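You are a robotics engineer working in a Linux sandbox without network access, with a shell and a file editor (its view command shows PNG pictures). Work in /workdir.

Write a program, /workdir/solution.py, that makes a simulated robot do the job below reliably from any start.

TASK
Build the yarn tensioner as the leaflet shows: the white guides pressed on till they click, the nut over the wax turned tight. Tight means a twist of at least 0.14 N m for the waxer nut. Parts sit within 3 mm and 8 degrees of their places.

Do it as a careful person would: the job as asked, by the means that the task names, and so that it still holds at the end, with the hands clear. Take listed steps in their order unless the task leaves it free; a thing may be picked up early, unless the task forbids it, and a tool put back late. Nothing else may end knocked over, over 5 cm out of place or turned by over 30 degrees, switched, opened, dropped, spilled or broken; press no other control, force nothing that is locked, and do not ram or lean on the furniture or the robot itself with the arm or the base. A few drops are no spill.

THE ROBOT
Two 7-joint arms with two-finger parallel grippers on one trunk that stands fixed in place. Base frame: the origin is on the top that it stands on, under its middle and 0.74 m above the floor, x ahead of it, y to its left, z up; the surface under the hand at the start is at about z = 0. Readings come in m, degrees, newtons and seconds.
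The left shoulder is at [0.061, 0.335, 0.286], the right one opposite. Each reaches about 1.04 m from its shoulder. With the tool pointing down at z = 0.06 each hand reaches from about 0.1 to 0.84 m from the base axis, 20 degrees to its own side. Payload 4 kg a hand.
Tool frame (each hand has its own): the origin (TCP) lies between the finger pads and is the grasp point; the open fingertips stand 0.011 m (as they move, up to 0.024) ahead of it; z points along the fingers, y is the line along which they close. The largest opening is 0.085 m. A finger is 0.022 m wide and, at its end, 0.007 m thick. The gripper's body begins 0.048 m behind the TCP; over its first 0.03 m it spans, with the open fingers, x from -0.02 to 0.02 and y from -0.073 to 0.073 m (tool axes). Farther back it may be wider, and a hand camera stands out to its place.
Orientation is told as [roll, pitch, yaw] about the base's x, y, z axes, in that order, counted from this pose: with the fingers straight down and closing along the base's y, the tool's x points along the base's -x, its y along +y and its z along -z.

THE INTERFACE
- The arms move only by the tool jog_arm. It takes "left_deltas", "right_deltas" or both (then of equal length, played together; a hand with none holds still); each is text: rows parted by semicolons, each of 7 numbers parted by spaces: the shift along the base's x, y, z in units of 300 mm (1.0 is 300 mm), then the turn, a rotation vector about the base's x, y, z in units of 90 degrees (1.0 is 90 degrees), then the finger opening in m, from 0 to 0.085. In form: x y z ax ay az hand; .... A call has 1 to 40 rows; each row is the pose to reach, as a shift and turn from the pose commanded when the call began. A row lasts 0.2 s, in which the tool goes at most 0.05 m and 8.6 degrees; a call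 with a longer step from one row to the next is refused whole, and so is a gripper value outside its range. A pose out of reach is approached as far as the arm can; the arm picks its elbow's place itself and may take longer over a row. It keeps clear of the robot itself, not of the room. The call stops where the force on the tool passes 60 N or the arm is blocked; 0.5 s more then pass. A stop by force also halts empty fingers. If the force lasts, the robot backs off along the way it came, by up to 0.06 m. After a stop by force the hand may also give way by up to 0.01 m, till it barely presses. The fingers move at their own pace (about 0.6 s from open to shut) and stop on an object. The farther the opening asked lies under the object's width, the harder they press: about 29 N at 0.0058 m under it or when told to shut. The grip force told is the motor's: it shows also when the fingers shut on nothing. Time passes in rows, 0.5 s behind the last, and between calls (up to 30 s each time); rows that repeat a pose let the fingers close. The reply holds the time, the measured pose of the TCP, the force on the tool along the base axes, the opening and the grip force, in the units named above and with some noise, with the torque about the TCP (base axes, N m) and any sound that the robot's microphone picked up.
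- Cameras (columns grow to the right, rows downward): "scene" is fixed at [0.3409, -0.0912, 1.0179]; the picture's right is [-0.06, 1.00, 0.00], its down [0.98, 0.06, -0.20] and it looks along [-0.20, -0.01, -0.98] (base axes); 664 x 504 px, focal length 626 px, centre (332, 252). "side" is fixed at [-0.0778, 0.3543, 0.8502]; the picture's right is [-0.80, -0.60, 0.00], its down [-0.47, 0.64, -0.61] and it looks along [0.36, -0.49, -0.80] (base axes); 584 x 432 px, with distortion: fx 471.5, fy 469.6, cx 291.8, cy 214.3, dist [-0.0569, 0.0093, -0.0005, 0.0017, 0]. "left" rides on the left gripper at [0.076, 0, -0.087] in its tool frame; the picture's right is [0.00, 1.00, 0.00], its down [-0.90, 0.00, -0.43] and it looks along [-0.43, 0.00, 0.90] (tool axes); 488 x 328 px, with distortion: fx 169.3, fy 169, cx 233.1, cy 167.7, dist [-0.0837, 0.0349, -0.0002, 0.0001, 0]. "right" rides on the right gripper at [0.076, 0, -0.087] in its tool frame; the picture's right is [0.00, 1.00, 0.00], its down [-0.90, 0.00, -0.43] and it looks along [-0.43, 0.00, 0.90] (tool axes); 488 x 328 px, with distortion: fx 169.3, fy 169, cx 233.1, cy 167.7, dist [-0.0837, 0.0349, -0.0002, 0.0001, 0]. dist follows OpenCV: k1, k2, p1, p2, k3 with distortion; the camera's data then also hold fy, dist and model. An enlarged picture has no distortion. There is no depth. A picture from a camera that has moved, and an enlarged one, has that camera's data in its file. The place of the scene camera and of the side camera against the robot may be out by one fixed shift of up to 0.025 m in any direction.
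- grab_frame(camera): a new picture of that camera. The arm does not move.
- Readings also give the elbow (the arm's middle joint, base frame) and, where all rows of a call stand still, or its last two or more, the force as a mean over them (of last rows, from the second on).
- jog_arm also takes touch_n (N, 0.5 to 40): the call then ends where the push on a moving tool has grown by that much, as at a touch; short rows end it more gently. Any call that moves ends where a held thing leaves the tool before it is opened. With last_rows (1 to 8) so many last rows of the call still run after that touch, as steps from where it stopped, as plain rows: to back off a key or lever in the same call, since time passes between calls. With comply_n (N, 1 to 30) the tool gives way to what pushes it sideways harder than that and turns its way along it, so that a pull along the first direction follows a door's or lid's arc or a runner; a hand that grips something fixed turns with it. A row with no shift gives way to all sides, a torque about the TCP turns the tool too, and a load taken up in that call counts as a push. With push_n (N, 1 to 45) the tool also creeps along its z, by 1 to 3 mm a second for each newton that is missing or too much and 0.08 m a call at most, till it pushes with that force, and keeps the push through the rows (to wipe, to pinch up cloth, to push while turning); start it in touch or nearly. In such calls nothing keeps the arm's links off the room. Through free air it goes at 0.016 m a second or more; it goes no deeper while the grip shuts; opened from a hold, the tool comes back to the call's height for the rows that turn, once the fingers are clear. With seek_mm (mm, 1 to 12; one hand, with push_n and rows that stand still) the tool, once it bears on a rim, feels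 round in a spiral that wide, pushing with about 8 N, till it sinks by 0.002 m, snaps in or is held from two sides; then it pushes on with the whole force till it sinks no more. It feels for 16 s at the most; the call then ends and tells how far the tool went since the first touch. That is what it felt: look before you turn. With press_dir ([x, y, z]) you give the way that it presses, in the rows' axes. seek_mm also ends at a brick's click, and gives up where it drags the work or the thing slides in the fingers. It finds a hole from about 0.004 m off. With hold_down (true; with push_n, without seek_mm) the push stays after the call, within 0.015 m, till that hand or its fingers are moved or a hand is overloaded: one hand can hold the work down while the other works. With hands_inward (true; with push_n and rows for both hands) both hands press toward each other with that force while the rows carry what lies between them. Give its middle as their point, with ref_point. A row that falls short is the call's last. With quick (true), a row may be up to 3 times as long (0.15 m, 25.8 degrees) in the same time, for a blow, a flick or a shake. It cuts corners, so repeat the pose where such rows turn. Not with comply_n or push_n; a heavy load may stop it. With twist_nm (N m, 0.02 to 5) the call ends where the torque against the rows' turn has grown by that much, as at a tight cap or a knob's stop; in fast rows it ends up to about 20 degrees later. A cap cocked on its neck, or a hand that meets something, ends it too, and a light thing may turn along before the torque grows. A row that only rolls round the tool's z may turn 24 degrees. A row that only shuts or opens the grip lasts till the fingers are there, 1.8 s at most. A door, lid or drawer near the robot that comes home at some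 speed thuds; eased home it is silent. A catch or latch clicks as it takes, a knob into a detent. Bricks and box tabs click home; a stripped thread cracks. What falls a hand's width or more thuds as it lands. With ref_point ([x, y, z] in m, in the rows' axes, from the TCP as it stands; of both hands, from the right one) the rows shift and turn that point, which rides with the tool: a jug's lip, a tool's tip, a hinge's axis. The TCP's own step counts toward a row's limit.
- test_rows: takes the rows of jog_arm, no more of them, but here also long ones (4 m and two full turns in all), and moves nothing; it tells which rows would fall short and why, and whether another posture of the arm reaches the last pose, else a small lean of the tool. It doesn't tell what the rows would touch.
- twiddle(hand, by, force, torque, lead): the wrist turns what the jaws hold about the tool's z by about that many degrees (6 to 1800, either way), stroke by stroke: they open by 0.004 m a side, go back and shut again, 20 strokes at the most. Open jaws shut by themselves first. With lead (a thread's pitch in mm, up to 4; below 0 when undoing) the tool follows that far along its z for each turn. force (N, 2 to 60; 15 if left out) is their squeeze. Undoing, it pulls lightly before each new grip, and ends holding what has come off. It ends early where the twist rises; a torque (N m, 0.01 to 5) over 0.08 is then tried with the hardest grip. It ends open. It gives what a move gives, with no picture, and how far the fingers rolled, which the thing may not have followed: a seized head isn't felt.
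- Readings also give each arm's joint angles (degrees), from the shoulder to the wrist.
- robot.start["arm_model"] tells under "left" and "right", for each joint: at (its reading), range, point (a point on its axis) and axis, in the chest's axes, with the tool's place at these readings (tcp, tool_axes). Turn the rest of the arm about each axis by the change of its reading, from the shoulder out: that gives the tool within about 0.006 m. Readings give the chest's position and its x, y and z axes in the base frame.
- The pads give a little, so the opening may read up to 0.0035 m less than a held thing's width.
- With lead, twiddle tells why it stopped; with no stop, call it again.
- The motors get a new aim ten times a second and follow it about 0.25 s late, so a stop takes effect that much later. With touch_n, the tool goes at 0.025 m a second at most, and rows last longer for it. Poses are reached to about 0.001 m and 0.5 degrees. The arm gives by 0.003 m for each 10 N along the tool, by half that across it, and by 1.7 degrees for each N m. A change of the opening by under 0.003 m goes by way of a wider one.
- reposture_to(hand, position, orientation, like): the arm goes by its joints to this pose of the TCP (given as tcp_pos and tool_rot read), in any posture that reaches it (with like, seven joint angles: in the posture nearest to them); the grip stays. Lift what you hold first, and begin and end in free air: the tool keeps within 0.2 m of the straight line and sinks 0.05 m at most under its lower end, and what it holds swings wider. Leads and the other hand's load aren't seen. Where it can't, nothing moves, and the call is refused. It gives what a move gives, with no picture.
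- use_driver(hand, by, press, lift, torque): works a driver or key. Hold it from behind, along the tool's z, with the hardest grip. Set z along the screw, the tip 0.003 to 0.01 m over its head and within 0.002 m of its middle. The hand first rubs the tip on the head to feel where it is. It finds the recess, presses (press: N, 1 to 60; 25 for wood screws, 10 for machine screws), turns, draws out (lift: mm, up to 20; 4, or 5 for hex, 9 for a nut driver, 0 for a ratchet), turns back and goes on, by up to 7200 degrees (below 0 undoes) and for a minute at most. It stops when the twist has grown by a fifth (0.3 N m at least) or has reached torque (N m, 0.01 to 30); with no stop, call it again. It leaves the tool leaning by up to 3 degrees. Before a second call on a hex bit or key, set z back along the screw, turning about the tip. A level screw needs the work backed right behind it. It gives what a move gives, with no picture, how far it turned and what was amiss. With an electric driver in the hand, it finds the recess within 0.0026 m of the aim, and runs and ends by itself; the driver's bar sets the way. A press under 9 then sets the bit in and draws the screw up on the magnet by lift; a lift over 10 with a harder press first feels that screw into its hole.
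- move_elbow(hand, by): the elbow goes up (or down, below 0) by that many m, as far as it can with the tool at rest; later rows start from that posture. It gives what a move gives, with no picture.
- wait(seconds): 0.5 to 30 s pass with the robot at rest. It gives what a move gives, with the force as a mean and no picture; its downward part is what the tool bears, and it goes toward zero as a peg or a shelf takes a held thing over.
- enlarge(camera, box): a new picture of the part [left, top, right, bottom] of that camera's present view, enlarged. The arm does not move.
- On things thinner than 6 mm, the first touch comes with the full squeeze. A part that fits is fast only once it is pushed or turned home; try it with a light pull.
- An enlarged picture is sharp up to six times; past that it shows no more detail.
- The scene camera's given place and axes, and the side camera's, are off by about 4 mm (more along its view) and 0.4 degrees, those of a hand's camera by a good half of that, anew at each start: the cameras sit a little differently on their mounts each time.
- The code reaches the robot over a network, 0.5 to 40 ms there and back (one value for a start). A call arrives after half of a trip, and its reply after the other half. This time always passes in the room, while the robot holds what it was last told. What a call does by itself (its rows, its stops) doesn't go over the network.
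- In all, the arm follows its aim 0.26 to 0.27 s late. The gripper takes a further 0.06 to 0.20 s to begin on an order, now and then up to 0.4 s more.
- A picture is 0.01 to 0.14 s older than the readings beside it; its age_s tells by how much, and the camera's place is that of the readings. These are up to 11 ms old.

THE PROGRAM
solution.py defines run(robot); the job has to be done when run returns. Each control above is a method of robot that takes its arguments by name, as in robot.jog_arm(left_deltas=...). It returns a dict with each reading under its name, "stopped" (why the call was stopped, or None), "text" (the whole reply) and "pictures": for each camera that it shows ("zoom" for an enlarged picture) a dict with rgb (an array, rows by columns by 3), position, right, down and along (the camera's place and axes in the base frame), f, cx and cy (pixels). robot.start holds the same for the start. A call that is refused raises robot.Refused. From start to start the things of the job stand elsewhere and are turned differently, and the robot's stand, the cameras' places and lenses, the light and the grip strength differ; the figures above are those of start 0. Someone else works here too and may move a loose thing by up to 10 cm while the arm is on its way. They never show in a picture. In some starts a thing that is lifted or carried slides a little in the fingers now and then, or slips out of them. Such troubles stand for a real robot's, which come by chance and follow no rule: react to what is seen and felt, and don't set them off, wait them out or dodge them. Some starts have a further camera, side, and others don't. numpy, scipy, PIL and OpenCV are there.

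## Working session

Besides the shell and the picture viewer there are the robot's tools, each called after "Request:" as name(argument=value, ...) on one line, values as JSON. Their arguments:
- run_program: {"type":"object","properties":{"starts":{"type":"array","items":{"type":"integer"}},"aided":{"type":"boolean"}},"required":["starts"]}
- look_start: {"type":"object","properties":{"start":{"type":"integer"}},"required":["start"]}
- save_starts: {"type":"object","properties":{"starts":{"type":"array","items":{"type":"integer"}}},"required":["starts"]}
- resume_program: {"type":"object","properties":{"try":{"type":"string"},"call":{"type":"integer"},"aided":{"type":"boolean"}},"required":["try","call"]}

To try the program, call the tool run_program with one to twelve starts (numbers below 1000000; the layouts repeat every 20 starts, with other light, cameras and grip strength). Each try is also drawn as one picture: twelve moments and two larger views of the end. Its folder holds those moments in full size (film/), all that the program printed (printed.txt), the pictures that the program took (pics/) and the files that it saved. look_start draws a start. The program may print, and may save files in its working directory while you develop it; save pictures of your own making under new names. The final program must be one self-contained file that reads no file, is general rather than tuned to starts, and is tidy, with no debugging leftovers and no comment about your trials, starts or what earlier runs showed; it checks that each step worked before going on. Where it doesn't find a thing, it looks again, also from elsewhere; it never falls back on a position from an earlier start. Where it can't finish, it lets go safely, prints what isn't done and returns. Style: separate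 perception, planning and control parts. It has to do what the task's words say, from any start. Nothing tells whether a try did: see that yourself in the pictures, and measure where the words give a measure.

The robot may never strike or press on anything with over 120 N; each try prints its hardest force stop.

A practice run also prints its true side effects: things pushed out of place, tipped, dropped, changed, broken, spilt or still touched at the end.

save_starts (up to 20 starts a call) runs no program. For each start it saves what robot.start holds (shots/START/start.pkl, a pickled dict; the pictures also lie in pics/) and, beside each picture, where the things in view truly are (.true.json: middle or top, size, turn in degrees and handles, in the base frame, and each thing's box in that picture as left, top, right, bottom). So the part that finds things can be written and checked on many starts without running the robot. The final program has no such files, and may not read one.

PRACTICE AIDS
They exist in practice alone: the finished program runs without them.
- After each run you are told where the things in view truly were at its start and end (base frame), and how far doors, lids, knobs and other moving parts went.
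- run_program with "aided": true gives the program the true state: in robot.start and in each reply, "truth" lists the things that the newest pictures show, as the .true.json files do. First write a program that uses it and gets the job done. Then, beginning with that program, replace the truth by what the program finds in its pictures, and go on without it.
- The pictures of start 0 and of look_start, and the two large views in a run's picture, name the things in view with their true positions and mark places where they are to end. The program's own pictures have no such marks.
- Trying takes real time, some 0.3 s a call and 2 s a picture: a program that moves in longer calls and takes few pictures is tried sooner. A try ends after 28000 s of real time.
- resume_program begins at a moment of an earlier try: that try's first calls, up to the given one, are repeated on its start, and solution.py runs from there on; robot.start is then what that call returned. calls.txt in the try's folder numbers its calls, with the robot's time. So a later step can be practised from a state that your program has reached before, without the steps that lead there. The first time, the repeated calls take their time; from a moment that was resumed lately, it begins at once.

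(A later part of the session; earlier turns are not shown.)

```bash
cd /workdir; cat dev/g_job.py
```

```text
# ======================================================================================
# The job
# ======================================================================================

TRIES = 12
SNUG, TIGHT, TWIST_RESERVE, TWIST_NOISE = 0.07, 0.14, 0.05, 0.03  # N m
TIGHTENING_STEP = 1.5
THREAD_PITCH = 1 * MM
DRAWN_BACK = 0.37
INNER_STATIONS = ((0.24, -25), (0.24, 0), (0.38, 0))
OUTER_STATIONS = ((0.38, 15), (0.24, 0), (0.24, -25))


class Job:
    """Builds the tensioner step by step. One arm works at a time while the other is parked."""

    def __init__(self, robot):
        self.link = Link(robot)
        self.arms = self.link.arms
        self.scene = Scene([IDENTITY.shifted(arm.kinematics.shoulder * [1, 1, 0])
                            for arm in self.arms.values()])
        self.arm, self.planners = self.arms["left"], planners_for(self.arms, self.scene)
        self.doubtful, self.lost_at = [], None
        self.visited, self.secured = set(), set()

    def build(self):
        self.get_bearings()
        for seat in STEPS:
            self.fill(seat)
        for seat in self.inspect():
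            self.scene.built.remove(seat)
            self.fill(seat)

    def withdraw(self):
        """Takes the working hand out of the way."""
        for _ in range(3):
            try:
                return self.go(self.planner.park)
            except Mishap:
                self.recover()

    # Moving about

    @property
    def planner(self):
        return self.planners[self.arm.hand]

    def take_stance(self):
        """Brings both arms into the planner's posture, while the room is still unknown.

        The wrists rise on that way, so the hands are first drawn back from under the shelf."""
        for arm in self.arms.values():
            with suppress(Astray):
                arm.shift(arm.aim.shifted([min(DRAWN_BACK - arm.aim.p[0], 0), 0, 0]), CARRY_STEP)
        for arm in 2 * list(self.arms.values()):  # At first, one may be in the other's way.
            stance = Pose(np.array([0.26, arm.kinematics.shoulder[1], 0.34]), facing(0))
            if np.linalg.norm(arm.aim.p - stance.p) > 0.01:
                with suppress(Mishap):
                    arm.reposture(stance)

    def use(self, hand):
        if hand != self.arm.hand:
            self.go(self.planner.park)
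            self.arm = self.arms[hand]

    def go(self, goal):
        """Takes the working hand to a pose by a free route, keeping the elbow up on the way."""
        arm = self.arm
        path = self.planner.route(arm.aim, goal, arm.width, arm.load)
        if path is None:
            arm.hindrances.append(goal)
            raise Mishap(f"the {arm.hand} arm has no free route")
        while path:
            stage = self.planner.stage(path, arm.posture_error()[0])
            arm.travel(stage)
            if arm.posture_error()[0] > 0.07:
                arm.raise_elbow()
            path = path[len(stage):]

    def go_to_view(self, point, distance, wish, hands=HANDS):
        """Aims the camera of either hand at a point; wish tells the cost of each direction."""
        options = []
        for hand in [self.arm.hand] if self.arm.load else hands:
            arm = self.arms[hand]
            found = self.planners[hand].viewpoint(arm.camera, point, distance, arm.aim, wish)
            if found:
                options.append((found[1] + 0.4 * (arm is not self.arm), hand, found[0]))
        if not options:
            raise Mishap("no hand can look at the place")
        _, hand, pose = min(options, key=lambda option: option[0])
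        self.use(hand)
        if self.arm.opening < OPEN and not self.arm.load:
            self.arm.open(OPEN)
        self.go(pose)

    def look_round(self, point, distance, zooms, count=2, slant=27, hands=HANDS):
        """Pictures of a point by one hand, from several sides at about that slant."""
        views, sides = [], []

        def wish(directions):
            cost = np.abs(angle_between(directions, UP) - slant) / 20
            for side in sides:
                cost += 2.5 * np.maximum(1 - angle_between(directions, side) / (1.3 * slant), 0)
            return cost

        for _ in range(count):
            self.go_to_view(point, distance, wish, [self.arm.hand] if views else hands)
            views += [self.arm.look(point, zoom) for zoom in zooms]
            sides.append(unit(views[-1].camera.p - point))
        return views

    # Finding things

    def get_bearings(self):
        """Finds the leaflet, the boards, the bed and the parts, and calibrates both cameras."""
        survey = self.survey_middle()
        self.planners = planners_for(self.arms, self.scene)
        for hand in HANDS:
            self.arm = self.arms[hand]
            survey += self.survey_side()
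            learn_bench_colour([view for view in survey if view.mount is self.arm.mount])
            self.go(self.planner.park)
        self.scene.boards = find_boards(survey, self.scene)
        self.scene.bed = find_bed(survey, self.scene)
        if not self.scene.bed:
            self.search_bench()
        for hand in HANDS[::-1]:
            self.calibrate(hand)
        self.doubtful = find_parts(survey, self.scene)

    def survey_middle(self):
        """Pictures of the middle of the bench, taken till they show the leaflet."""
        first = [arm.picture([0, 0, *arm.lens["rgb"].shape[1::-1]]) for arm in self.arms.values()]
        self.take_stance()
        views = []
        for y, height in ((0.125, 0.25), (0.2, 0.3), (0.14, 0.33)):
            for arm in self.arms.values():
                side = np.sign(arm.kinematics.shoulder[1])
                for x, lean in INNER_STATIONS:
                    station = Pose(np.array([x, side * y, height]), facing(0, lean))
                    with suppress(Astray):
                        arm.shift(station, TRAVEL_STEP)
                    views += self.wide_pictures(arm)
                learn_bench_colour([view for view in views if view.mount is arm.mount])
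            self.scene.leaflet = find_leaflet(first + views, self.scene)
            if self.scene.leaflet:
                return views
        raise Mishap("the leaflet is not to be seen")

    def survey_side(self):
        """Pictures of the working hand's side of the bench."""
        views, side = [], np.sign(self.arm.kinematics.shoulder[1])
        y = side * max(side * self.scene.leaflet.p[1] + 0.36, 0.28)
        for x, lean in OUTER_STATIONS:
            with suppress(Mishap):
                self.go(Pose(np.array([x, y, 0.25]), facing(0, lean)))
                views += self.wide_pictures(self.arm)
        return views

    @staticmethod
    def wide_pictures(arm):
        return [arm.picture([left, 0, left + 272, 183]) for left in (0, 200)]

    def calibrate(self, hand):
        """Learns how a hand's camera sits on its mount, from pictures of the bed."""
        mount = self.arms[hand].mount
        for _ in range(3):
            known = mount.error, mount.information
            with suppress(Mishap):
                middle = self.scene.bed.p + UP * 0.02
                views = self.look_round(middle, 0.24, (1.7, 3.5), 3, 30, [hand])
                self.measure_bed(views, calibrate=True)
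                mount.level = self.scene.bed.p[2]
                return
            mount.error, mount.information = known

    def measure_bed(self, views, screens=(), calibrate=False):
        """Takes the bed's pose from pictures; if they do not show it there, looks for it."""
        fit = fit_bed(views, self.scene, screens, calibrate)
        if fit.score > 0.35:
            self.scene.bed = fit.pose
            return
        self.arm.rise_to(0.2)
        found = find_bed(self.look_round(self.scene.bed.p, 0.36, [1.5], 3, 22), self.scene)
        if found:
            self.scene.bed = found
        else:
            self.search_bench()
        raise Mishap("the bed was not where it had been seen")

    def look_closely(self, point, credible):
        """Finds out what lies at a place, and enters it in the scene; returns it, or None."""
        scene = self.scene
        scene.loose = [part for part in scene.loose if np.linalg.norm(part.pose.p - point) > 0.012]
        kinds = [kind for kind in KINDS if any(seat.kind is kind and seat not in scene.built
                                               for seat in STEPS)]
        views = self.look_round(point, 0.2, [3.5])
        part = examine(point, views, scene, kinds, 2)
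        if part and part.credibility > 0.3 and part.pose.axis[2] < 0.995:
            views += self.look_along(part)
            part = examine(part.pose.p, views, scene, kinds, 3, 4)
        if not part or part.credibility < credible:
            return None
        if part.kind is WAX:
            part.pose = squared(part.pose, views)
        scene.loose = [other for other in scene.loose if not part.overlaps(other)] + [part]
        return part

    def look_along(self, part):
        """Slanting pictures of both ends of a part that does not stand upright."""
        views = []
        for end in (1, -1):
            side = unit(end * unit(part.pose.axis * [1, 1, 0]) + UP)
            self.go_to_view(part.pose.p, 0.2, lambda way: angle_between(way, side) / 10,
                            [self.arm.hand])
            views.append(self.arm.look(part.pose.p, 4))
        return views

    def search(self, point):
        """Looks anew at the surroundings of a place."""
        views = self.look_round(point * [1, 1, 0], 0.33, [1.7], 3, 22)
        before = self.scene.loose
        self.scene.loose = [part for part in before if np.linalg.norm(part.pose.p - point) > 0.13]
        self.doubtful = find_parts(views, self.scene)
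        self.scene.loose += [part for part in before if self.scene.missing(part.kind) > 0
                             and not any(part.overlaps(other) for other in self.scene.loose)]

    def search_bench(self):
        """Looks anew at the whole bench."""
        views, scene = [], self.scene
        for y, x in product(scene.leaflet.p[1] + np.array([0.45, 0.15, -0.15, -0.45]),
                            (0.15, scene.leaflet.p[0] - 0.07)):
            with suppress(Mishap):
                views += self.look_round(np.array([x, y, 0.0]), 0.36, [1.5], 2, 22)
        scene.boards = max(find_boards(views, scene), scene.boards, key=len)
        scene.bed = find_bed(views, scene) or scene.bed
        if not scene.bed:
            raise Mishap("the bed is not to be seen")
        scene.loose = []
        self.doubtful = find_parts(views, scene)

    def locate(self, seat):
        """A loose part for the seat, seen closely just now.

        It is sought ever more widely; a doubtful place gets only one look."""
        target = (self.scene.bed @ seat.pose).p
        for stage, credible in enumerate((0.42, 0.39, 0.36, 0.33)):
            lost_at, self.lost_at = self.lost_at, None
            if lost_at is not None:
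                self.search(lost_at)
            elif stage > 1:
                self.search_bench()
            known = sorted((part.pose.p for part in self.scene.loose if part.kind is seat.kind),
                           key=lambda place: np.linalg.norm(place - target))
            guesses = 2 * max(stage, lost_at is not None)
            for place in chain(known, (self.doubtful.pop(0) for _ in self.doubtful[:guesses])):
                part = self.look_closely(place, credible)
                if part and part.kind is seat.kind:
                    self.lost_at = None
                    return part
                if not part and stage == 0 and self.lost_at is None:
                    self.lost_at = place
                    if not guesses:
                        break
        raise Missing(f"no {seat.kind.name} is to be found")

    # Handling parts

    def fill(self, seat):
        """Does one step of the leaflet, mending what goes wrong, till it is seen to be done.

        A part that will not go home on its post is taken off and begun with anew."""
        misfits = searches = 0
        for _ in range(TRIES):
            try:
                perched = self.check(seat) if seat in self.visited else None
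                if perched and self.is_home(seat, perched):
                    self.scene.built.append(seat)
                    self.lost_at = None
                    return
                misfits = misfits + 1 if perched and seat.kind not in FASTENED else 0
                if misfits > 2:
                    self.relay(perched, seat)
                else:
                    self.attempt(seat, perched)
            except Missing:
                self.visited.add(seat)  # It may have fallen onto its post.
                searches += 1
                if searches > 2:
                    raise
            except Mishap as mishap:
                print(f"Trouble with {seat}: {mishap}.")
                self.recover()
        raise Mishap(f"{seat} did not go on in {TRIES} tries")

    def attempt(self, seat, perched):
        """Takes a part to its seat, or to a better place if it cannot go there at once.

        perched is the part if it is on its post already, but not yet home."""
        part, snaps = perched or self.locate(seat), self.link.snaps
        transfer = plan_fitting(self.planners, part, seat, self.arm.hand)
        if not transfer:
            return self.relay(part, seat)
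        if perched and seat.kind in FASTENED:
            part.pose = Pose(part.pose.p, (transfer.goal @ transfer.grasp.inverse()).R)
            self.pick(transfer)
        else:
            self.pick(transfer)
            self.lift()
            self.thread(seat)
        if seat.kind is GUIDE:
            self.press_home(seat, snaps)
        elif seat.kind is NUT:
            self.screw_tight(seat)
        self.let_go(seat.travel + SIGHTING)

    def relay(self, part, seat):
        """Puts a part on a free spot from which it can be taken to its seat."""
        transfer = plan_relay(self.planners, part, seat, self.arm.hand)
        if not transfer:
            raise Mishap("no hand can take it where it lies")
        self.pick(transfer)
        self.lift()
        self.set_down(self.way_to_rest([transfer.goal @ transfer.load.pose]) or transfer.goal)

    def pick(self, transfer):
        """Closes the fingers on a loose part, after a last look at it."""
        part = transfer.part
        self.use(transfer.hand)
        arm = self.arm
        self.lost_at = part.pose.p
        self.go(before(HOVER)(part.pose @ transfer.grasp))
        pose = fit_again(part, arm.look(part.pose.p, 4), self.scene)
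        self.scene.loose = [other for other in self.scene.loose if other is not part]
        if not pose:
            raise Mishap("it is no longer where it was seen")
        grasp = pose @ transfer.grasp
        self.scene.failed_grasps.append(grasp)
        arm.open(transfer.opening)
        arm.shift(before(0.03)(grasp))
        near = before(5 * MM)(grasp)
        path = between(arm.aim, near, SLOW_STEP) + between(near, grasp, 2 * FINE_STEP)
        if not arm.follow(path, touch_n=4):
            if np.linalg.norm(arm.aim.p - grasp.p) > 3 * MM:
                raise Mishap("the fingers met something on their way down")
            arm.glide(before(1 * MM)(arm.aim))
        arm.close_on(between_pads(Part(part.kind, arm.pose.inverse() @ grasp @ transfer.load.pose)))

    def lift(self):
        """Lifts the gripped part, and sees how it sits in the fingers."""
        arm = self.arm
        raised = self.planner.way_up(arm.aim, arm.width)
        if not arm.glide(raised(0.012)(arm.aim), SLOW_STEP, touch_n=8):
            raise Mishap("it does not come up")
        arm.shift(raised(LIFT - 0.012)(arm.aim))
        self.measure_load()
        self.scene.failed_grasps.pop()

    def measure_load(self):
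        arm = self.arm
        view = arm.look((arm.pose @ arm.load.pose).p, 3)
        arm.load = fit_held(arm.load, view)
        if arm.load.credibility < 0.35:
            raise Mishap("it sits askew in the fingers")
        return view

    def way_to_rest(self, rests):
        """The tool pose that sets the load down at the first of these poses it can, or None."""
        options = (self.planner.setting_down(self.arm.load, rest, SLACK / 2) for rest in rests)
        return next((goal for goal, _ in filter(None, options)
                     if self.planner.leads_to(above(HOVER)(goal), self.arm.width)), None)

    def set_down(self, goal):
        """Puts the held part on the bench, which it meets with the tool at about this pose."""
        arm = self.arm
        self.go(above(HOVER)(goal))
        arm.shift(above(0.011)(goal))
        arm.glide(above(-9 * MM)(goal), FINE_STEP, touch_n=2.5)
        self.scene.loose.append(Part(arm.load.kind, arm.pose @ arm.load.pose))
        self.let_go(HOVER)
        self.lost_at = None

    def let_go(self, rise):
        arm = self.arm
        arm.open(arm.width + LET_GO_PLAY)
        arm.shift(above(rise)(arm.aim))

    def seated(self, seat):
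        """The tool pose that holds the load in its seat, turned as little as can be."""
        arm = self.arm
        home = self.scene.bed @ seat.pose
        x, y, _ = home.R.T @ (arm.aim @ arm.load.pose).R[:, 0]
        yaw = np.degrees(np.arctan2(y, x))
        yaw = 90 * round(yaw / 90) if seat.kind is WAX else yaw
        return home @ spun(yaw) @ arm.load.pose.inverse()

    def thread(self, seat):
        """Brings the held part over its post and lowers it onto it."""
        arm = self.arm
        found = self.planner.fitting(seat, arm.load, SLACK)
        if not found:
            raise Mishap("it cannot go to its seat as it is held")
        drop = (found[0] @ arm.load.pose).p[2] - (self.scene.bed @ seat.pose).p[2]
        self.go(above(seat.travel + SIGHTING - drop)(found[0]))
        self.lost_at = (self.scene.bed @ seat.pose).p
        self.visited.add(seat)
        views = [arm.look(self.lost_at, 1.5)]
        self.measure_bed(views, [(seat.kind.shape, arm.pose @ arm.load.pose)])
        for across, along, spin in ((0, 0, 0), (0, 0, 0), (2, 0, 4), (-2, 0, -4), (0, 2, 8),
                                    (0, -2, -8)):
            arm.shift(above(seat.travel + 0.01)(self.seated(seat)))
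            views = views[:1] + [self.measure_load(), arm.look(self.lost_at, 1.5)]
            self.measure_bed(views, [(seat.kind.shape, arm.pose @ arm.load.pose)])
            home = self.seated(seat)
            home = home.shifted((np.cross(home.R[:, 1], UP) * across + home.R[:, 1] * along) * MM)
            if seat.kind is WAX:
                home = home @ arm.load.pose @ spun(spin) @ arm.load.pose.inverse()
            if self.lower(seat, home, drop):
                return
            arm.shift(above(seat.travel + 0.01)(home), SLOW_STEP)
            views = []
        raise Mishap("its hole does not find the post")

    def lower(self, seat, home, drop):
        """Lowers the held part along its post; tells whether it got far enough down."""
        arm = self.arm
        arm.shift(above(seat.travel + 4 * MM)(home), SLOW_STEP)
        if seat.kind is NUT:
            return self.start_nut(seat, home)
        entered = above(seat.travel - (13 if seat.kind in (WAX, COVER) else 6) * MM)(home)
        if not arm.glide(entered, FINE_STEP, touch_n=5):
            return False
        if seat.kind is not GUIDE:
            arm.glide(above(drop)(home), 2 * FINE_STEP, touch_n=7)
        return True

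    def press_home(self, seat, snaps):
        """Presses the held guide down till it snaps; snaps is how many were heard before."""
        arm, home = self.arm, self.seated(seat)
        for force in (9, 14, 20):
            arm.glide(above(-7 * MM)(home), FINE_STEP, touch_n=force)
            arm.ease()
            if self.link.snaps > snaps:
                break
        if self.link.snaps == snaps and not arm.is_held_down():
            raise Mishap("it does not snap on")
        self.secured.add(seat)

    def start_nut(self, seat, home):
        """Sets the held nut on its stud and turns it; tells whether the thread has caught."""
        arm = self.arm
        if arm.glide(above(seat.travel - 4 * MM)(home), FINE_STEP, touch_n=3):
            return False
        start = arm.aim
        self.turn_nut(self.stroke(seat), twist_nm=SNUG)
        if not arm.is_held_down():
            return False
        self.regrip_nut(start)
        return True

    def screw_tight(self, seat):
        """Runs the held nut down stroke by stroke, then tightens it by measure."""
        start, stroke, reserve = self.arm.aim, self.stroke(seat), TWIST_RESERVE
        for _ in range(int((seat.travel / THREAD_PITCH + 2) * 360 / stroke)):
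            snug = not self.turn_nut(stroke, twist_nm=SNUG)
            self.regrip_nut(start)
            if snug and self.tighten(stroke, reserve):
                return self.secured.add(seat)
            if snug:
                reserve = max(0.6 * reserve, 0.3 * TWIST_RESERVE)
                self.regrip_nut(start)
        raise Mishap("it does not get tight")

    def tighten(self, room, reserve):
        """Turns the snug nut on in small steps; tells whether it has got tight.

        While the twist seems to be over tight by the reserve, it is read again and again, till
        its mean is tight beyond the noise. The twist dips where the pads slip over a corner."""
        for _ in np.arange(TIGHTENING_STEP, min(room, 70), TIGHTENING_STEP):
            self.turn_nut(TIGHTENING_STEP)
            twists = [self.arm.twist(self.nut_axis())]
            while np.mean(twists) > TIGHT + reserve:
                if len(twists) > 3 and (np.mean(twists) - TIGHT
                                        > 4 * TWIST_NOISE / np.sqrt(len(twists))):
                    return True
                self.arm.rest()
                twists.append(self.arm.twist(self.nut_axis()))
        return False

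    def nut_axis(self):
        return (self.arm.aim @ self.arm.load.pose).p

    def stroke(self, seat):
        """How many degrees the held nut can be turned before the fingers take a new hold."""
        height = (self.scene.bed @ seat.pose).p[2] - self.nut_axis()[2]
        degrees = self.planner.free_turn(seat, above(height)(self.arm.aim))
        if degrees < 30:
            raise Mishap("the hand has no room to turn it")
        return degrees

    def turn_nut(self, degrees, **guards):
        """Turns the held nut clockwise, following its thread; False if that was stopped."""
        axis, angles = self.nut_axis(), np.linspace(0, degrees, int(np.ceil(degrees / 4)) + 1)[1:]
        return self.arm.follow([about(axis, angle, THREAD_PITCH * angle / 360) @ self.arm.aim
                                for angle in angles], **guards)

    def regrip_nut(self, start):
        """Lets the nut go, turns the hand back to the way it faced at start, and grips again."""
        arm, nut, axis = self.arm, self.arm.load, self.nut_axis()
        degrees = turn_size(start.R, arm.aim.R)
        arm.open(nut.kind.width + LET_GO_PLAY)
        angles = np.linspace(0, degrees, int(degrees / ROW_TURN) + 2)[1:]
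        if not arm.follow([about(axis, -angle) @ arm.aim for angle in angles], touch_n=6):
            raise Mishap("the fingers met something as they turned back")
        arm.close_on(nut)

    # Checking and mending

    def check(self, seat):
        """The seat's part if it is on its post, else None."""
        place = (self.scene.bed @ seat.pose).p
        for slant in (42, 30):
            views = self.look_round(place, 0.2, (1.5, 3.5), 1, slant)
            self.measure_bed(views)
            part = find_on_post(seat, views[1:], self.scene)
            if part:
                return part
        self.visited.discard(seat)
        self.secured.discard(seat)
        return None

    def is_home(self, seat, part):
        rise = (part.pose.p - (self.scene.bed @ seat.pose).p)[2]
        return (abs(rise) < 2.5 * MM and angle_between(part.pose.axis, UP) < 7
                and (seat in self.secured or seat.kind not in FASTENED))

    def inspect(self):
        """The posts' topmost seats that a last look at the whole bed does not show filled."""
        seats = list({seat.x: seat for seat in STEPS}.values())
        with suppress(Mishap):
            views = self.look_round(self.scene.bed.p + UP * 0.03, 0.27, [1.7], 2, 35)
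            self.measure_bed(views)
            found = {seat: find_on_post(seat, views, self.scene) for seat in seats}
            return [seat for seat, part in found.items() if not (part and self.is_home(seat, part))]
        return seats

    def recover(self):
        """Gets the working hand empty and into free air, in a posture that the planner knows."""
        arm = self.arm
        with suppress(Mishap):
            if arm.load and not arm.is_held_down():
                self.put_aside()
        if arm.load or arm.dropped_at is not None:
            self.lost_at = arm.pose.p if arm.dropped_at is None else arm.dropped_at
            arm.dropped_at = None
        with suppress(Mishap):
            arm.open(min(max(arm.width, arm.opening) + LET_GO_PLAY, OPEN))
            arm.rise_to(0.13)
        with suppress(Mishap):
            if not arm.posture_error()[1] < 70:
                arm.rise_to(0.35)
                arm.reposture(self.planner.park)

    def put_aside(self):
        """Sets the held part on a free spot, or failing that on what is under it."""
        arm = self.arm
        arm.rise_to(0.13)
        if goal := self.way_to_rest(sum(resting_places(self.scene, arm.load.kind, arm.aim.p), [])):
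            with suppress(Mishap):
                self.set_down(goal)
        if arm.load:
            arm.glide(above(-arm.aim.p[2])(arm.aim), SLOW_STEP, touch_n=2.5)


def run(robot):
    job = Job(robot)
    try:
        job.build()
    except Mishap as mishap:
        print(f"Giving up: {mishap}.")
    job.withdraw()
    for seat in STEPS:
        if seat not in job.scene.built:
            print(f"Not done: {seat}.")
```

```bash
cd /workdir; cp solution.py tmp/solution_026.py; rm -rf tmp/dev_bak9; cp -r dev tmp/dev_bak9; md5sum solution.py
```

```text
b191fe7c498b24fdc08d9dc0d1513a14  solution.py
```

Request:
run_program(starts=[320,321,322,323,324,325,326,327,328,329])

```text
start 320: the program ran to its end; ended at 1085 s after 580 calls; force stops 0; side effects: none; picture: runs/026_start320/film.png
truly, at the start (base frame, m): tensioner bed middle [0.181, -0.085, 0.032], turned -58.0 degrees; steel tension disc middle [0.154, 0.264, 0.014], turned -67.0 degrees; brass tension cup middle [0.236, 0.215, 0.014], turned -90.0 degrees; red tension weight middle [0.361, 0.022, 0.008], turned 3.0 degrees; steel tension disc middle [0.356, -0.035, 0.005], turned -17.0 degrees; brass tension cup middle [0.312, 0.137, 0.013], turned 154.0 degrees; blue tension weight middle [0.323, 0.074, 0.012], turned 22.0 degrees; wax roll middle [0.216, -0.454, 0.016], turned -65.0 degrees; wax cover middle [0.373, -0.332, 0.014], turned 30.0 degrees; porcelain yarn guide middle [0.262, -0.242, 0.009], turned -179.0 degrees; porcelain yarn guide middle [0.325, -0.139, 0.018], turned 103.0 degrees; waxer nut middle [0.292, -0.332, 0.017], turned 41.0 degrees; tensioner leaflet middle [0.531, -0.051, 0.133], turned -88.0 degrees; waxer parts board middle [0.261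, -0.36, 0.005], turned -94.0 degrees; disc board middle [0.26, 0.237, 0.005], turned -96.0 degrees
truly, at the end (base frame, m): tensioner bed middle [0.181, -0.085, 0.032], turned -58.0 degrees; steel tension disc middle [0.182, -0.087, 0.025], turned -21.0 degrees; brass tension cup middle [0.182, -0.087, 0.035], turned -148.0 degrees; red tension weight middle [0.149, -0.032, 0.04], turned 141.0 degrees; steel tension disc middle [0.148, -0.032, 0.025], turned -75.0 degrees; brass tension cup middle [0.148, -0.032, 0.035], turned -169.0 degrees; blue tension weight middle [0.183, -0.087, 0.044], turned 116.0 degrees; wax roll middle [0.216, -0.142, 0.036], turned 33.0 degrees; wax cover middle [0.216, -0.142, 0.05], turned 168.0 degrees; porcelain yarn guide middle [0.245, -0.189, 0.038], turned -13.0 degrees; porcelain yarn guide middle [0.117, 0.018, 0.038], turned 74.0 degrees; waxer nut middle [0.216, -0.142, 0.063], turned -20.0 degrees
Trouble with the red weight on the outer post: the red weight has left the right fingers.

start 321: the program ran to its end; ended at 940 s after 528 calls; force stops 0; side effects: none; picture: runs/026_start321/film.png
truly, at the start (base frame, m): tensioner bed middle [0.345, -0.01, 0.032], turned -90.0 degrees; steel tension disc middle [0.334, 0.191, 0.014], turned 155.0 degrees; brass tension cup middle [0.48, 0.041, 0.005], turned -176.0 degrees; red tension weight middle [0.493, 0.358, 0.017], turned 132.0 degrees; steel tension disc middle [0.431, 0.438, 0.005], turned -65.0 degrees; brass tension cup middle [0.218, 0.028, 0.005], turned -76.0 degrees; blue tension weight middle [0.242, 0.43, 0.012], turned -30.0 degrees; wax roll middle [0.491, -0.101, 0.009], turned -176.0 degrees; wax cover middle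 [0.31, -0.209, 0.012], turned 27.0 degrees; porcelain yarn guide middle [0.154, -0.296, 0.018], turned -120.0 degrees; porcelain yarn guide middle [0.173, -0.401, 0.018], turned 147.0 degrees; waxer nut middle [0.478, -0.325, 0.017], turned 43.0 degrees; tensioner leaflet middle [0.645, -0.023, 0.133], turned -90.0 degrees; disc board middle [0.379, 0.277, 0.005], turned -89.0 degrees; waxer parts board middle [0.389, -0.308, 0.005], turned -92.0 degrees
truly, at the end (base frame, m): tensioner bed middle [0.345, -0.01, 0.032], turned -90.0 degrees; steel tension disc middle [0.344, 0.052, 0.025], turned 96.0 degrees; brass tension cup middle [0.346, -0.013, 0.035], turned 64.0 degrees; red tension weight middle [0.345, 0.052, 0.04], turned 112.0 degrees; steel tension disc middle [0.345, -0.012, 0.025], turned -156.0 degrees; brass tension cup middle [0.344, 0.052, 0.035], turned -150.0 degrees; blue tension weight middle [0.344, -0.013, 0.044], turned -153.0 degrees; wax roll middle [0.345, -0.077, 0.036], turned 90.0 degrees; wax cover middle [0.345, -0.078, 0.05], turned -102.0 degrees; porcelain yarn guide middle [0.345, 0.111, 0.038], turned 121.0 degrees; porcelain yarn guide middle [0.345, -0.132, 0.038], turned 147.0 degrees; waxer nut middle [0.345, -0.077, 0.063], turned -30.0 degrees
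Trouble with the red weight on the outer post: the left fingers did not get the red weight.

start 322: the program ran to its end; ended at 966 s after 531 calls; force stops 0; side effects: none; picture: runs/026_start322/film.png
truly, at the start (base frame, m): tensioner bed middle [0.231, -0.098, 0.032], turned 127.0 degrees; steel tension disc middle [0.252, 0.37, 0.005], turned 112.0 degrees; brass tension cup middle [0.304, 0.191, 0.014], turned -149.0 degrees; red tension weight middle [0.43, 0.052, 0.008], turned 18.0 degrees; steel tension disc middle [0.396, -0.028, 0.005], turned 50.0 degrees; brass tension cup middle [0.378, 0.191, 0.014], turned -12.0 degrees; blue tension weight middle [0.444, 0.219, 0.01], turned -112.0 degrees; wax roll middle [0.235, -0.306, 0.018], turned 166.0 degrees; wax cover middle [0.23, -0.493, 0.005], turned 136.0 degrees; porcelain yarn guide middle [0.411, -0.195, 0.018], turned -130.0 degrees; porcelain yarn guide middle [0.264, -0.451, 0.009], turned 7.0 degrees; waxer nut middle [0.383, -0.346, 0.017], turned 98.0 degrees; tensioner leaflet middle [0.596, -0.067, 0.133], turned -90.0 degrees; disc board middle [0.292, 0.238, 0.005], turned -104.0 degrees; waxer parts board middle [0.334, -0.343, 0.005], turned -91.0 degrees
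truly, at the end (base frame, m): tensioner bed middle [0.231, -0.098, 0.032], turned 127.0 degrees; steel tension disc middle [0.229, -0.095, 0.025], turned 105.0 degrees; brass tension cup middle [0.269, -0.147, 0.035], turned 128.0 degrees; red tension weight middle [0.269, -0.147, 0.04], turned -122.0 degrees; steel tension disc middle [0.268, -0.148, 0.025], turned 178.0 degrees; brass tension cup middle [0.229, -0.095, 0.035], turned -81.0 degrees; blue tension weight middle [0.229, -0.095, 0.044], turned -154.0 degrees; wax roll middle [0.19, -0.044, 0.036], turned 38.0 degrees; wax cover middle [0.19, -0.044, 0.05], turned -39.0 degrees; porcelain yarn guide middle [0.304, -0.194, 0.038], turned -90.0 degrees; porcelain yarn guide middle [0.157, -0.001, 0.038], turned 143.0 degrees; waxer nut middle [0.19, -0.045, 0.063], turned -39.0 degrees

start 323: the program ran to its end; ended at 892 s after 488 calls; force stops 0; side effects: none; picture: runs/026_start323/film.png
truly, at the start (base frame, m): tensioner bed middle [0.321, -0.028, 0.032], turned -89.0 degrees; steel tension disc middle [0.179, 0.049, 0.005], turned -4.0 degrees; brass tension cup middle [0.402, 0.039, 0.005], turned 8.0 degrees; red tension weight middle [0.506, 0.201, 0.008], turned 95.0 degrees; steel tension disc middle [0.44, 0.235, 0.014], turned 99.0 degrees; brass tension cup middle [0.49, 0.107, 0.005], turned 56.0 degrees; blue tension weight middle [0.239, 0.239, 0.021], turned 106.0 degrees; wax roll middle [0.178, -0.164, 0.009], turned -55.0 degrees; wax cover middle [0.489, -0.261, 0.014], turned -134.0 degrees; porcelain yarn guide middle [0.247, -0.099, 0.018], turned 177.0 degrees; porcelain yarn guide middle [0.079, -0.226, 0.018], turned 91.0 degrees;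 waxer nut middle [0.156, -0.423, 0.008], turned 21.0 degrees; tensioner leaflet middle [0.642, -0.033, 0.133], turned -91.0 degrees; disc board middle [0.341, 0.25, 0.005], turned -87.0 degrees; waxer parts board middle [0.394, -0.307, 0.005], turned -91.0 degrees
truly, at the end (base frame, m): tensioner bed middle [0.321, -0.028, 0.032], turned -89.0 degrees; steel tension disc middle [0.32, 0.033, 0.025], turned 26.0 degrees; brass tension cup middle [0.32, 0.034, 0.035], turned -81.0 degrees; red tension weight middle [0.32, 0.033, 0.04], turned 63.0 degrees; steel tension disc middle [0.321, -0.031, 0.025], turned -56.0 degrees; brass tension cup middle [0.321, -0.031, 0.035], turned -94.0 degrees; blue tension weight middle [0.321, -0.032, 0.044], turned -8.0 degrees; wax roll middle [0.322, -0.096, 0.036], turned 0.0 degrees; wax cover middle [0.322, -0.096, 0.05], turned 121.0 degrees; porcelain yarn guide middle [0.32, 0.093, 0.038], turned 73.0 degrees; porcelain yarn guide middle [0.322, -0.15, 0.038], turned -135.0 degrees; waxer nut middle [0.322, -0.095, 0.063], turned 25.0 degrees
Trouble with the steel disc on the middle post: the steel disc has left the left fingers.

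start 324: the program ran to its end; ended at 915 s after 498 calls; force stops 0; side effects: none; picture: runs/026_start324/film.png
truly, at the start (base frame, m): tensioner bed middle [0.315, -0.082, 0.032], turned -90.0 degrees; steel tension disc middle [0.587, 0.275, 0.005], turned -114.0 degrees; brass tension cup middle [0.47, 0.37, 0.005], turned 146.0 degrees; red tension weight middle [0.253, 0.31, 0.012], turned 89.0 degrees; steel tension disc middle [0.46, 0.001, 0.005], turned 98.0 degrees; brass tension cup middle [0.214, 0.025, 0.005], turned 140.0 degrees; blue tension weight middle [0.397, -0.04, 0.012], turned 118.0 degrees; wax roll middle [0.222, -0.124, 0.009], turned 155.0 degrees; wax cover middle [0.425, -0.219, 0.005], turned 147.0 degrees; porcelain yarn guide middle [0.243, -0.37, 0.027], turned 110.0 degrees; porcelain yarn guide middle [0.426, -0.093, 0.018], turned -31.0 degrees; waxer nut middle [0.315, -0.292, 0.017], turned -154.0 degrees; waxer parts board middle [0.362, -0.363, 0.005], turned -93.0 degrees; tensioner leaflet middle [0.643, -0.057, 0.133], turned -91.0 degrees; disc board middle [0.343, 0.223, 0.005], turned -80.0 degrees
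truly, at the end (base frame, m): tensioner bed middle [0.315, -0.082, 0.032], turned -90.0 degrees; steel tension disc middle [0.315, -0.085, 0.025], turned -174.0 degrees; brass tension cup middle [0.315, -0.085, 0.035], turned 100.0 degrees; red tension weight middle [0.315, -0.02, 0.04], turned -162.0 degrees; steel tension disc middle [0.315, -0.02, 0.025], turned 7.0 degrees; brass tension cup middle [0.315, -0.02, 0.035], turned 126.0 degrees; blue tension weight middle [0.314, -0.085, 0.044], turned 103.0 degrees; wax roll middle [0.315, -0.15, 0.036], turned -179.0 degrees; wax cover middle [0.315, -0.15, 0.05], turned -18.0 degrees; porcelain yarn guide middle [0.315, -0.204, 0.038], turned 50.0 degrees; porcelain yarn guide middle [0.315, 0.039, 0.038], turned -166.0 degrees; waxer nut middle [0.315, -0.149, 0.063], turned 122.0 degrees
Trouble with the wax roll on the square post: the left fingers did not get the wax roll.

start 325: the program ran to its end; ended at 907 s after 506 calls; force stops 0; side effects: none; picture: runs/026_start325/film.png
truly, at the start (base frame, m): tensioner bed middle [0.333, -0.049, 0.032], turned -14.0 degrees; steel tension disc middle [0.328, 0.098, 0.005], turned 4.0 degrees; brass tension cup middle [0.352, 0.388, 0.014], turned 69.0 degrees; red tension weight middle [0.212, 0.081, 0.008], turned -171.0 degrees; steel tension disc middle [0.431, 0.311, 0.014], turned -106.0 degrees; brass tension cup middle [0.178, 0.173, 0.005], turned 92.0 degrees; blue tension weight middle [0.412, 0.107, 0.012], turned 41.0 degrees; wax roll middle [0.231, -0.248, 0.015], turned 39.0 degrees; wax cover middle [0.566, -0.357, 0.005], turned -41.0 degrees; porcelain yarn guide middle [0.469, -0.149, 0.018], turned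 -84.0 degrees; porcelain yarn guide middle [0.431, -0.177, 0.018], turned -8.0 degrees; waxer nut middle [0.339, -0.271, 0.017], turned 50.0 degrees; waxer parts board middle [0.365, -0.3, 0.005], turned -90.0 degrees; disc board middle [0.352, 0.299, 0.005], turned -88.0 degrees; tensioner leaflet middle [0.635, -0.015, 0.133], turned -88.0 degrees
truly, at the end (base frame, m): tensioner bed middle [0.333, -0.049, 0.032], turned -15.0 degrees; steel tension disc middle [0.273, -0.033, 0.025], turned -70.0 degrees; brass tension cup middle [0.335, -0.05, 0.035], turned -126.0 degrees; red tension weight middle [0.273, -0.034, 0.04], turned -115.0 degrees; steel tension disc middle [0.336, -0.05, 0.025], turned 29.0 degrees; brass tension cup middle [0.273, -0.033, 0.035], turned -59.0 degrees; blue tension weight middle [0.335, -0.05, 0.044], turned 90.0 degrees; wax roll middle [0.398, -0.065, 0.036], turned 75.0 degrees; wax cover middle [0.398, -0.065, 0.05], turned -41.0 degrees; porcelain yarn guide middle [0.451, -0.08, 0.038], turned -62.0 degrees; porcelain yarn guide middle [0.216, -0.019, 0.038], turned 53.0 degrees; waxer nut middle [0.398, -0.066, 0.063], turned 1.0 degrees

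start 326: the program ran to its end; ended at 944 s after 501 calls; force stops 0; side effects: none; picture: runs/026_start326/film.png
truly, at the start (base frame, m): tensioner bed middle [0.176, -0.188, 0.032], turned 165.0 degrees; steel tension disc middle [0.251, -0.016, 0.005], turned 144.0 degrees; brass tension cup middle [0.468, 0.027, 0.005], turned 45.0 degrees; red tension weight middle [0.478, -0.133, 0.008], turned 2.0 degrees; steel tension disc middle [0.269, 0.254, 0.014], turned -153.0 degrees; brass tension cup middle [0.47, 0.268, 0.014], turned -25.0 degrees; blue tension weight middle [0.38, 0.314, 0.012], turned -85.0 degrees; wax roll middle [0.335, -0.373, 0.018], turned -130.0 degrees; wax cover middle [0.357, -0.467, 0.014], turned -90.0 degrees; porcelain yarn guide middle [0.317, -0.524, 0.018], turned -164.0 degrees; porcelain yarn guide middle [0.358, -0.567, 0.018], turned 89.0 degrees; waxer nut middle [0.429, -0.091, 0.008], turned -37.0 degrees; tensioner leaflet middle [0.634, -0.093, 0.133], turned -94.0 degrees; waxer parts board middle [0.368, -0.394, 0.005], turned -93.0 degrees; disc board middle [0.365, 0.18, 0.005], turned -90.0 degrees
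truly, at the end (base frame, m): tensioner bed middle [0.175, -0.187, 0.032], turned 165.0 degrees; steel tension disc middle [0.236, -0.203, 0.025], turned -125.0 degrees; brass tension cup middle [0.235, -0.203, 0.035], turned 120.0 degrees; red tension weight middle [0.236, -0.203, 0.04], turned 109.0 degrees; steel tension disc middle [0.173, -0.186, 0.025], turned 148.0 degrees; brass tension cup middle [0.172, -0.186, 0.035], turned 138.0 degrees; blue tension weight middle [0.172, -0.186, 0.044], turned -66.0 degrees; wax roll middle [0.111, -0.17, 0.036], turned -105.0 degrees; wax cover middle [0.111, -0.17, 0.05], turned -60.0 degrees; porcelain yarn guide middle [0.292, -0.218, 0.038], turned 46.0 degrees; porcelain yarn guide middle [0.057, -0.156, 0.038], turned 74.0 degrees; waxer nut middle [0.111, -0.17, 0.063], turned -67.0 degrees

start 327: the program ran to its end; ended at 916 s after 510 calls; force stops 0; side effects: none; picture: runs/026_start327/film.png
truly, at the start (base frame, m): tensioner bed middle [0.234, -0.203, 0.032], turned 173.0 degrees; steel tension disc middle [0.203, 0.176, 0.014], turned -112.0 degrees; brass tension cup middle [0.148, -0.079, 0.005], turned -50.0 degrees; red tension weight middle [0.337, 0.3, 0.008], turned -166.0 degrees; steel tension disc middle [0.338, -0.068, 0.005], turned 49.0 degrees; brass tension cup middle [0.421, -0.169, 0.005], turned 54.0 degrees; blue tension weight middle [0.235, 0.238, 0.012], turned 9.0 degrees; wax roll middle [0.204, -0.38, 0.018], turned -74.0 degrees; wax cover middle [0.157, -0.463, 0.005], turned 91.0 degrees; porcelain yarn guide middle [0.377, -0.289, 0.018], turned 69.0 degrees; porcelain yarn guide middle [0.426, -0.293, 0.018], turned -2.0 degrees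; waxer nut middle [0.346, -0.594, 0.008], turned 116.0 degrees; tensioner leaflet middle [0.578, -0.172, 0.133], turned -92.0 degrees; disc board middle [0.324, 0.125, 0.005], turned -86.0 degrees; waxer parts board middle [0.319, -0.445, 0.005], turned -89.0 degrees
truly, at the end (base frame, m): tensioner bed middle [0.234, -0.203, 0.032], turned 173.0 degrees; steel tension disc middle [0.231, -0.203, 0.025], turned 136.0 degrees; brass tension cup middle [0.23, -0.202, 0.035], turned -58.0 degrees; red tension weight middle [0.295, -0.211, 0.04], turned -97.0 degrees; steel tension disc middle [0.295, -0.211, 0.025], turned 85.0 degrees; brass tension cup middle [0.295, -0.211, 0.035], turned 33.0 degrees; blue tension weight middle [0.232, -0.202, 0.044], turned 91.0 degrees; wax roll middle [0.168, -0.194, 0.036], turned 83.0 degrees; wax cover middle [0.168, -0.194, 0.05], turned 174.0 degrees; porcelain yarn guide middle [0.354, -0.218, 0.038], turned 30.0 degrees; porcelain yarn guide middle [0.113, -0.187, 0.038], turned 20.0 degrees; waxer nut middle [0.168, -0.194, 0.063], turned 165.0 degrees

start 328: the program ran to its end; ended at 965 s after 514 calls; force stops 0; side effects: none; picture: runs/026_start328/film.png
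truly, at the start (base frame, m): tensioner bed middle [0.218, -0.075, 0.032], turned 61.0 degrees; steel tension disc middle [0.082, 0.154, 0.005], turned 93.0 degrees; brass tension cup middle [0.513, 0.275, 0.005], turned 74.0 degrees; red tension weight middle [0.153, 0.152, 0.008], turned -175.0 degrees; steel tension disc middle [0.365, 0.282, 0.011], turned -119.0 degrees; brass tension cup middle [0.41, 0.191, 0.014], turned 129.0 degrees; blue tension weight middle [0.403, -0.095, 0.012], turned -178.0 degrees; wax roll middle [0.208, -0.294, 0.014], turned -150.0 degrees; wax cover middle [0.512, -0.461, 0.005], turned -31.0 degrees; porcelain yarn guide middle [0.307, -0.466, 0.027], turned 0.0 degrees; porcelain yarn guide middle [0.133, -0.543, 0.018], turned -173.0 degrees; waxer nut middle [0.258, -0.457, 0.017], turned -7.0 degrees; tensioner leaflet middle [0.568, -0.129, 0.133], turned -87.0 degrees; waxer parts board middle [0.29, -0.405, 0.005], turned -93.0 degrees; disc board middle [0.315, 0.18, 0.005], turned -90.0 degrees
truly, at the end (base frame, m): tensioner bed middle [0.218, -0.075, 0.032], turned 61.0 degrees; steel tension disc middle [0.188, -0.13, 0.025], turned 108.0 degrees; brass tension cup middle [0.22, -0.072, 0.035], turned 105.0 degrees; red tension weight middle [0.188, -0.129, 0.04], turned 97.0 degrees; steel tension disc middle [0.219, -0.073, 0.025], turned 117.0 degrees; brass tension cup middle [0.188, -0.129, 0.035], turned 26.0 degrees; blue tension weight middle [0.22, -0.072, 0.044], turned 176.0 degrees; wax roll middle [0.251, -0.017, 0.036], turned -119.0 degrees; wax cover middle [0.251, -0.017, 0.05], turned 60.0 degrees; porcelain yarn guide middle [0.159, -0.18, 0.038], turned 167.0 degrees; porcelain yarn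 guide middle [0.278, 0.031, 0.038], turned -51.0 degrees; waxer nut middle [0.251, -0.017, 0.063], turned -38.0 degrees

start 329: the program ran to its end; ended at 973 s after 534 calls; force stops 0; side effects: none; picture: runs/026_start329/film.png
truly, at the start (base frame, m): tensioner bed middle [0.295, -0.01, 0.032], turned -90.0 degrees; steel tension disc middle [0.166, -0.042, 0.005], turned -75.0 degrees; brass tension cup middle [0.264, 0.171, 0.005], turned 109.0 degrees; red tension weight middle [0.42, 0.091, 0.008], turned -73.0 degrees; steel tension disc middle [0.196, 0.322, 0.014], turned -82.0 degrees; brass tension cup middle [0.172, 0.107, 0.005], turned 164.0 degrees; blue tension weight middle [0.485, 0.311, 0.012], turned 75.0 degrees; wax roll middle [0.208, -0.382, 0.018], turned -147.0 degrees; wax cover middle [0.238, -0.197, 0.005], turned -131.0 degrees; porcelain yarn guide middle [0.428, -0.133, 0.018], turned -15.0 degrees; porcelain yarn guide middle [0.466, -0.332, 0.009], turned -75.0 degrees; waxer nut middle [0.296, -0.368, 0.017], turned 3.0 degrees; tensioner leaflet middle [0.575, 0.001, 0.133], turned -87.0 degrees; waxer parts board middle [0.31, -0.308, 0.005], turned -79.0 degrees; disc board middle [0.302, 0.308, 0.005], turned -100.0 degrees
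truly, at the end (base frame, m): tensioner bed middle [0.295, -0.01, 0.032], turned -90.0 degrees; steel tension disc middle [0.295, 0.052, 0.025], turned -120.0 degrees; brass tension cup middle [0.295, 0.052, 0.035], turned 109.0 degrees; red tension weight middle [0.295, 0.052, 0.04], turned -62.0 degrees; steel tension disc middle [0.295, -0.013, 0.025], turned -173.0 degrees; brass tension cup middle [0.296, -0.013, 0.035], turned 89.0 degrees; blue tension weight middle [0.295, -0.014, 0.044], turned -19.0 degrees; wax roll middle [0.295, -0.077, 0.036], turned -180.0 degrees; wax cover middle [0.295, -0.077, 0.05], turned 125.0 degrees; porcelain yarn guide middle [0.295, 0.111, 0.038], turned -151.0 degrees; porcelain yarn guide middle [0.295, -0.132, 0.038], turned -168.0 degrees; waxer nut middle [0.295, -0.077, 0.063], turned -74.0 degrees
```

View /workdir/runs/026_start320/film.png

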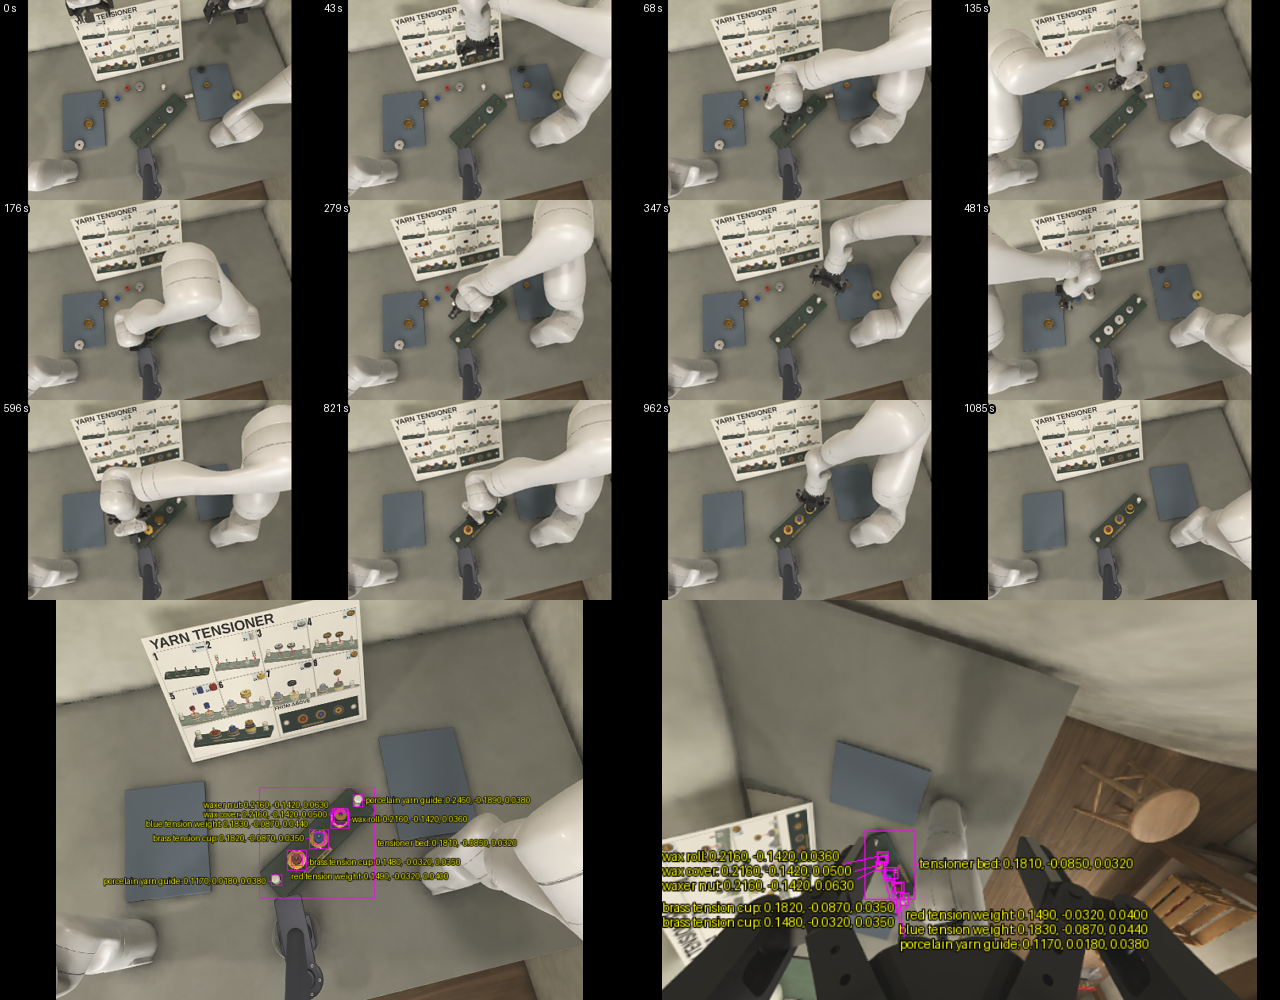

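```bash
cd /workdir; ls runs/026_start320 | head; wc runs/026_start320/calls.txt; tail -n 45 runs/026_start320/calls.txt | cut -c1-260; cat runs/026_start32?/printed.txt
```

```text
calls.txt
film
film.png
pics
printed.txt
solution.py
  580  2320 11524 runs/026_start320/calls.txt
536 1035.4 s jog_arm
537 1036.7 s jog_arm
538 1037.4 s jog_arm
539 1038.1 s jog_arm
540 1038.9 s jog_arm
541 1039.6 s jog_arm
542 1041.1 s jog_arm
543 1041.9 s jog_arm
544 1042.9 s wait
545 1043.9 s wait
546 1044.9 s wait
547 1045.7 s jog_arm
548 1046.4 s jog_arm
549 1047.4 s wait
550 1048.1 s jog_arm
551 1048.9 s jog_arm
552 1049.9 s wait
553 1050.9 s wait
554 1051.9 s wait
555 1052.7 s jog_arm
556 1053.7 s wait
557 1054.7 s wait
558 1055.7 s wait
559 1056.7 s wait
560 1057.5 s jog_arm
561 1058.5 s wait
562 1059.5 s wait
563 1060.5 s wait
564 1061.2 s jog_arm
565 1062.3 s wait
566 1063.3 s wait
567 1064.3 s wait
568 1066.2 s jog_arm
569 1067.9 s jog_arm
570 1069.4 s jog_arm
571 1070.5 s jog_arm
572 1070.5 s enlarge
573 1070.6 s enlarge
574 1072.5 s jog_arm
575 1073.7 s move_elbow
576 1073.7 s enlarge
577 1076.9 s jog_arm
578 1076.9 s enlarge
579 1082.8 s jog_arm
580 1085.1 s move_elbow
Trouble with the red weight on the outer post: the red weight has left the right fingers.
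Trouble with the red weight on the outer post: the left fingers did not get the red weight.
Trouble with the steel disc on the middle post: the steel disc has left the left fingers.
Trouble with the wax roll on the square post: the left fingers did not get the wax roll.
```

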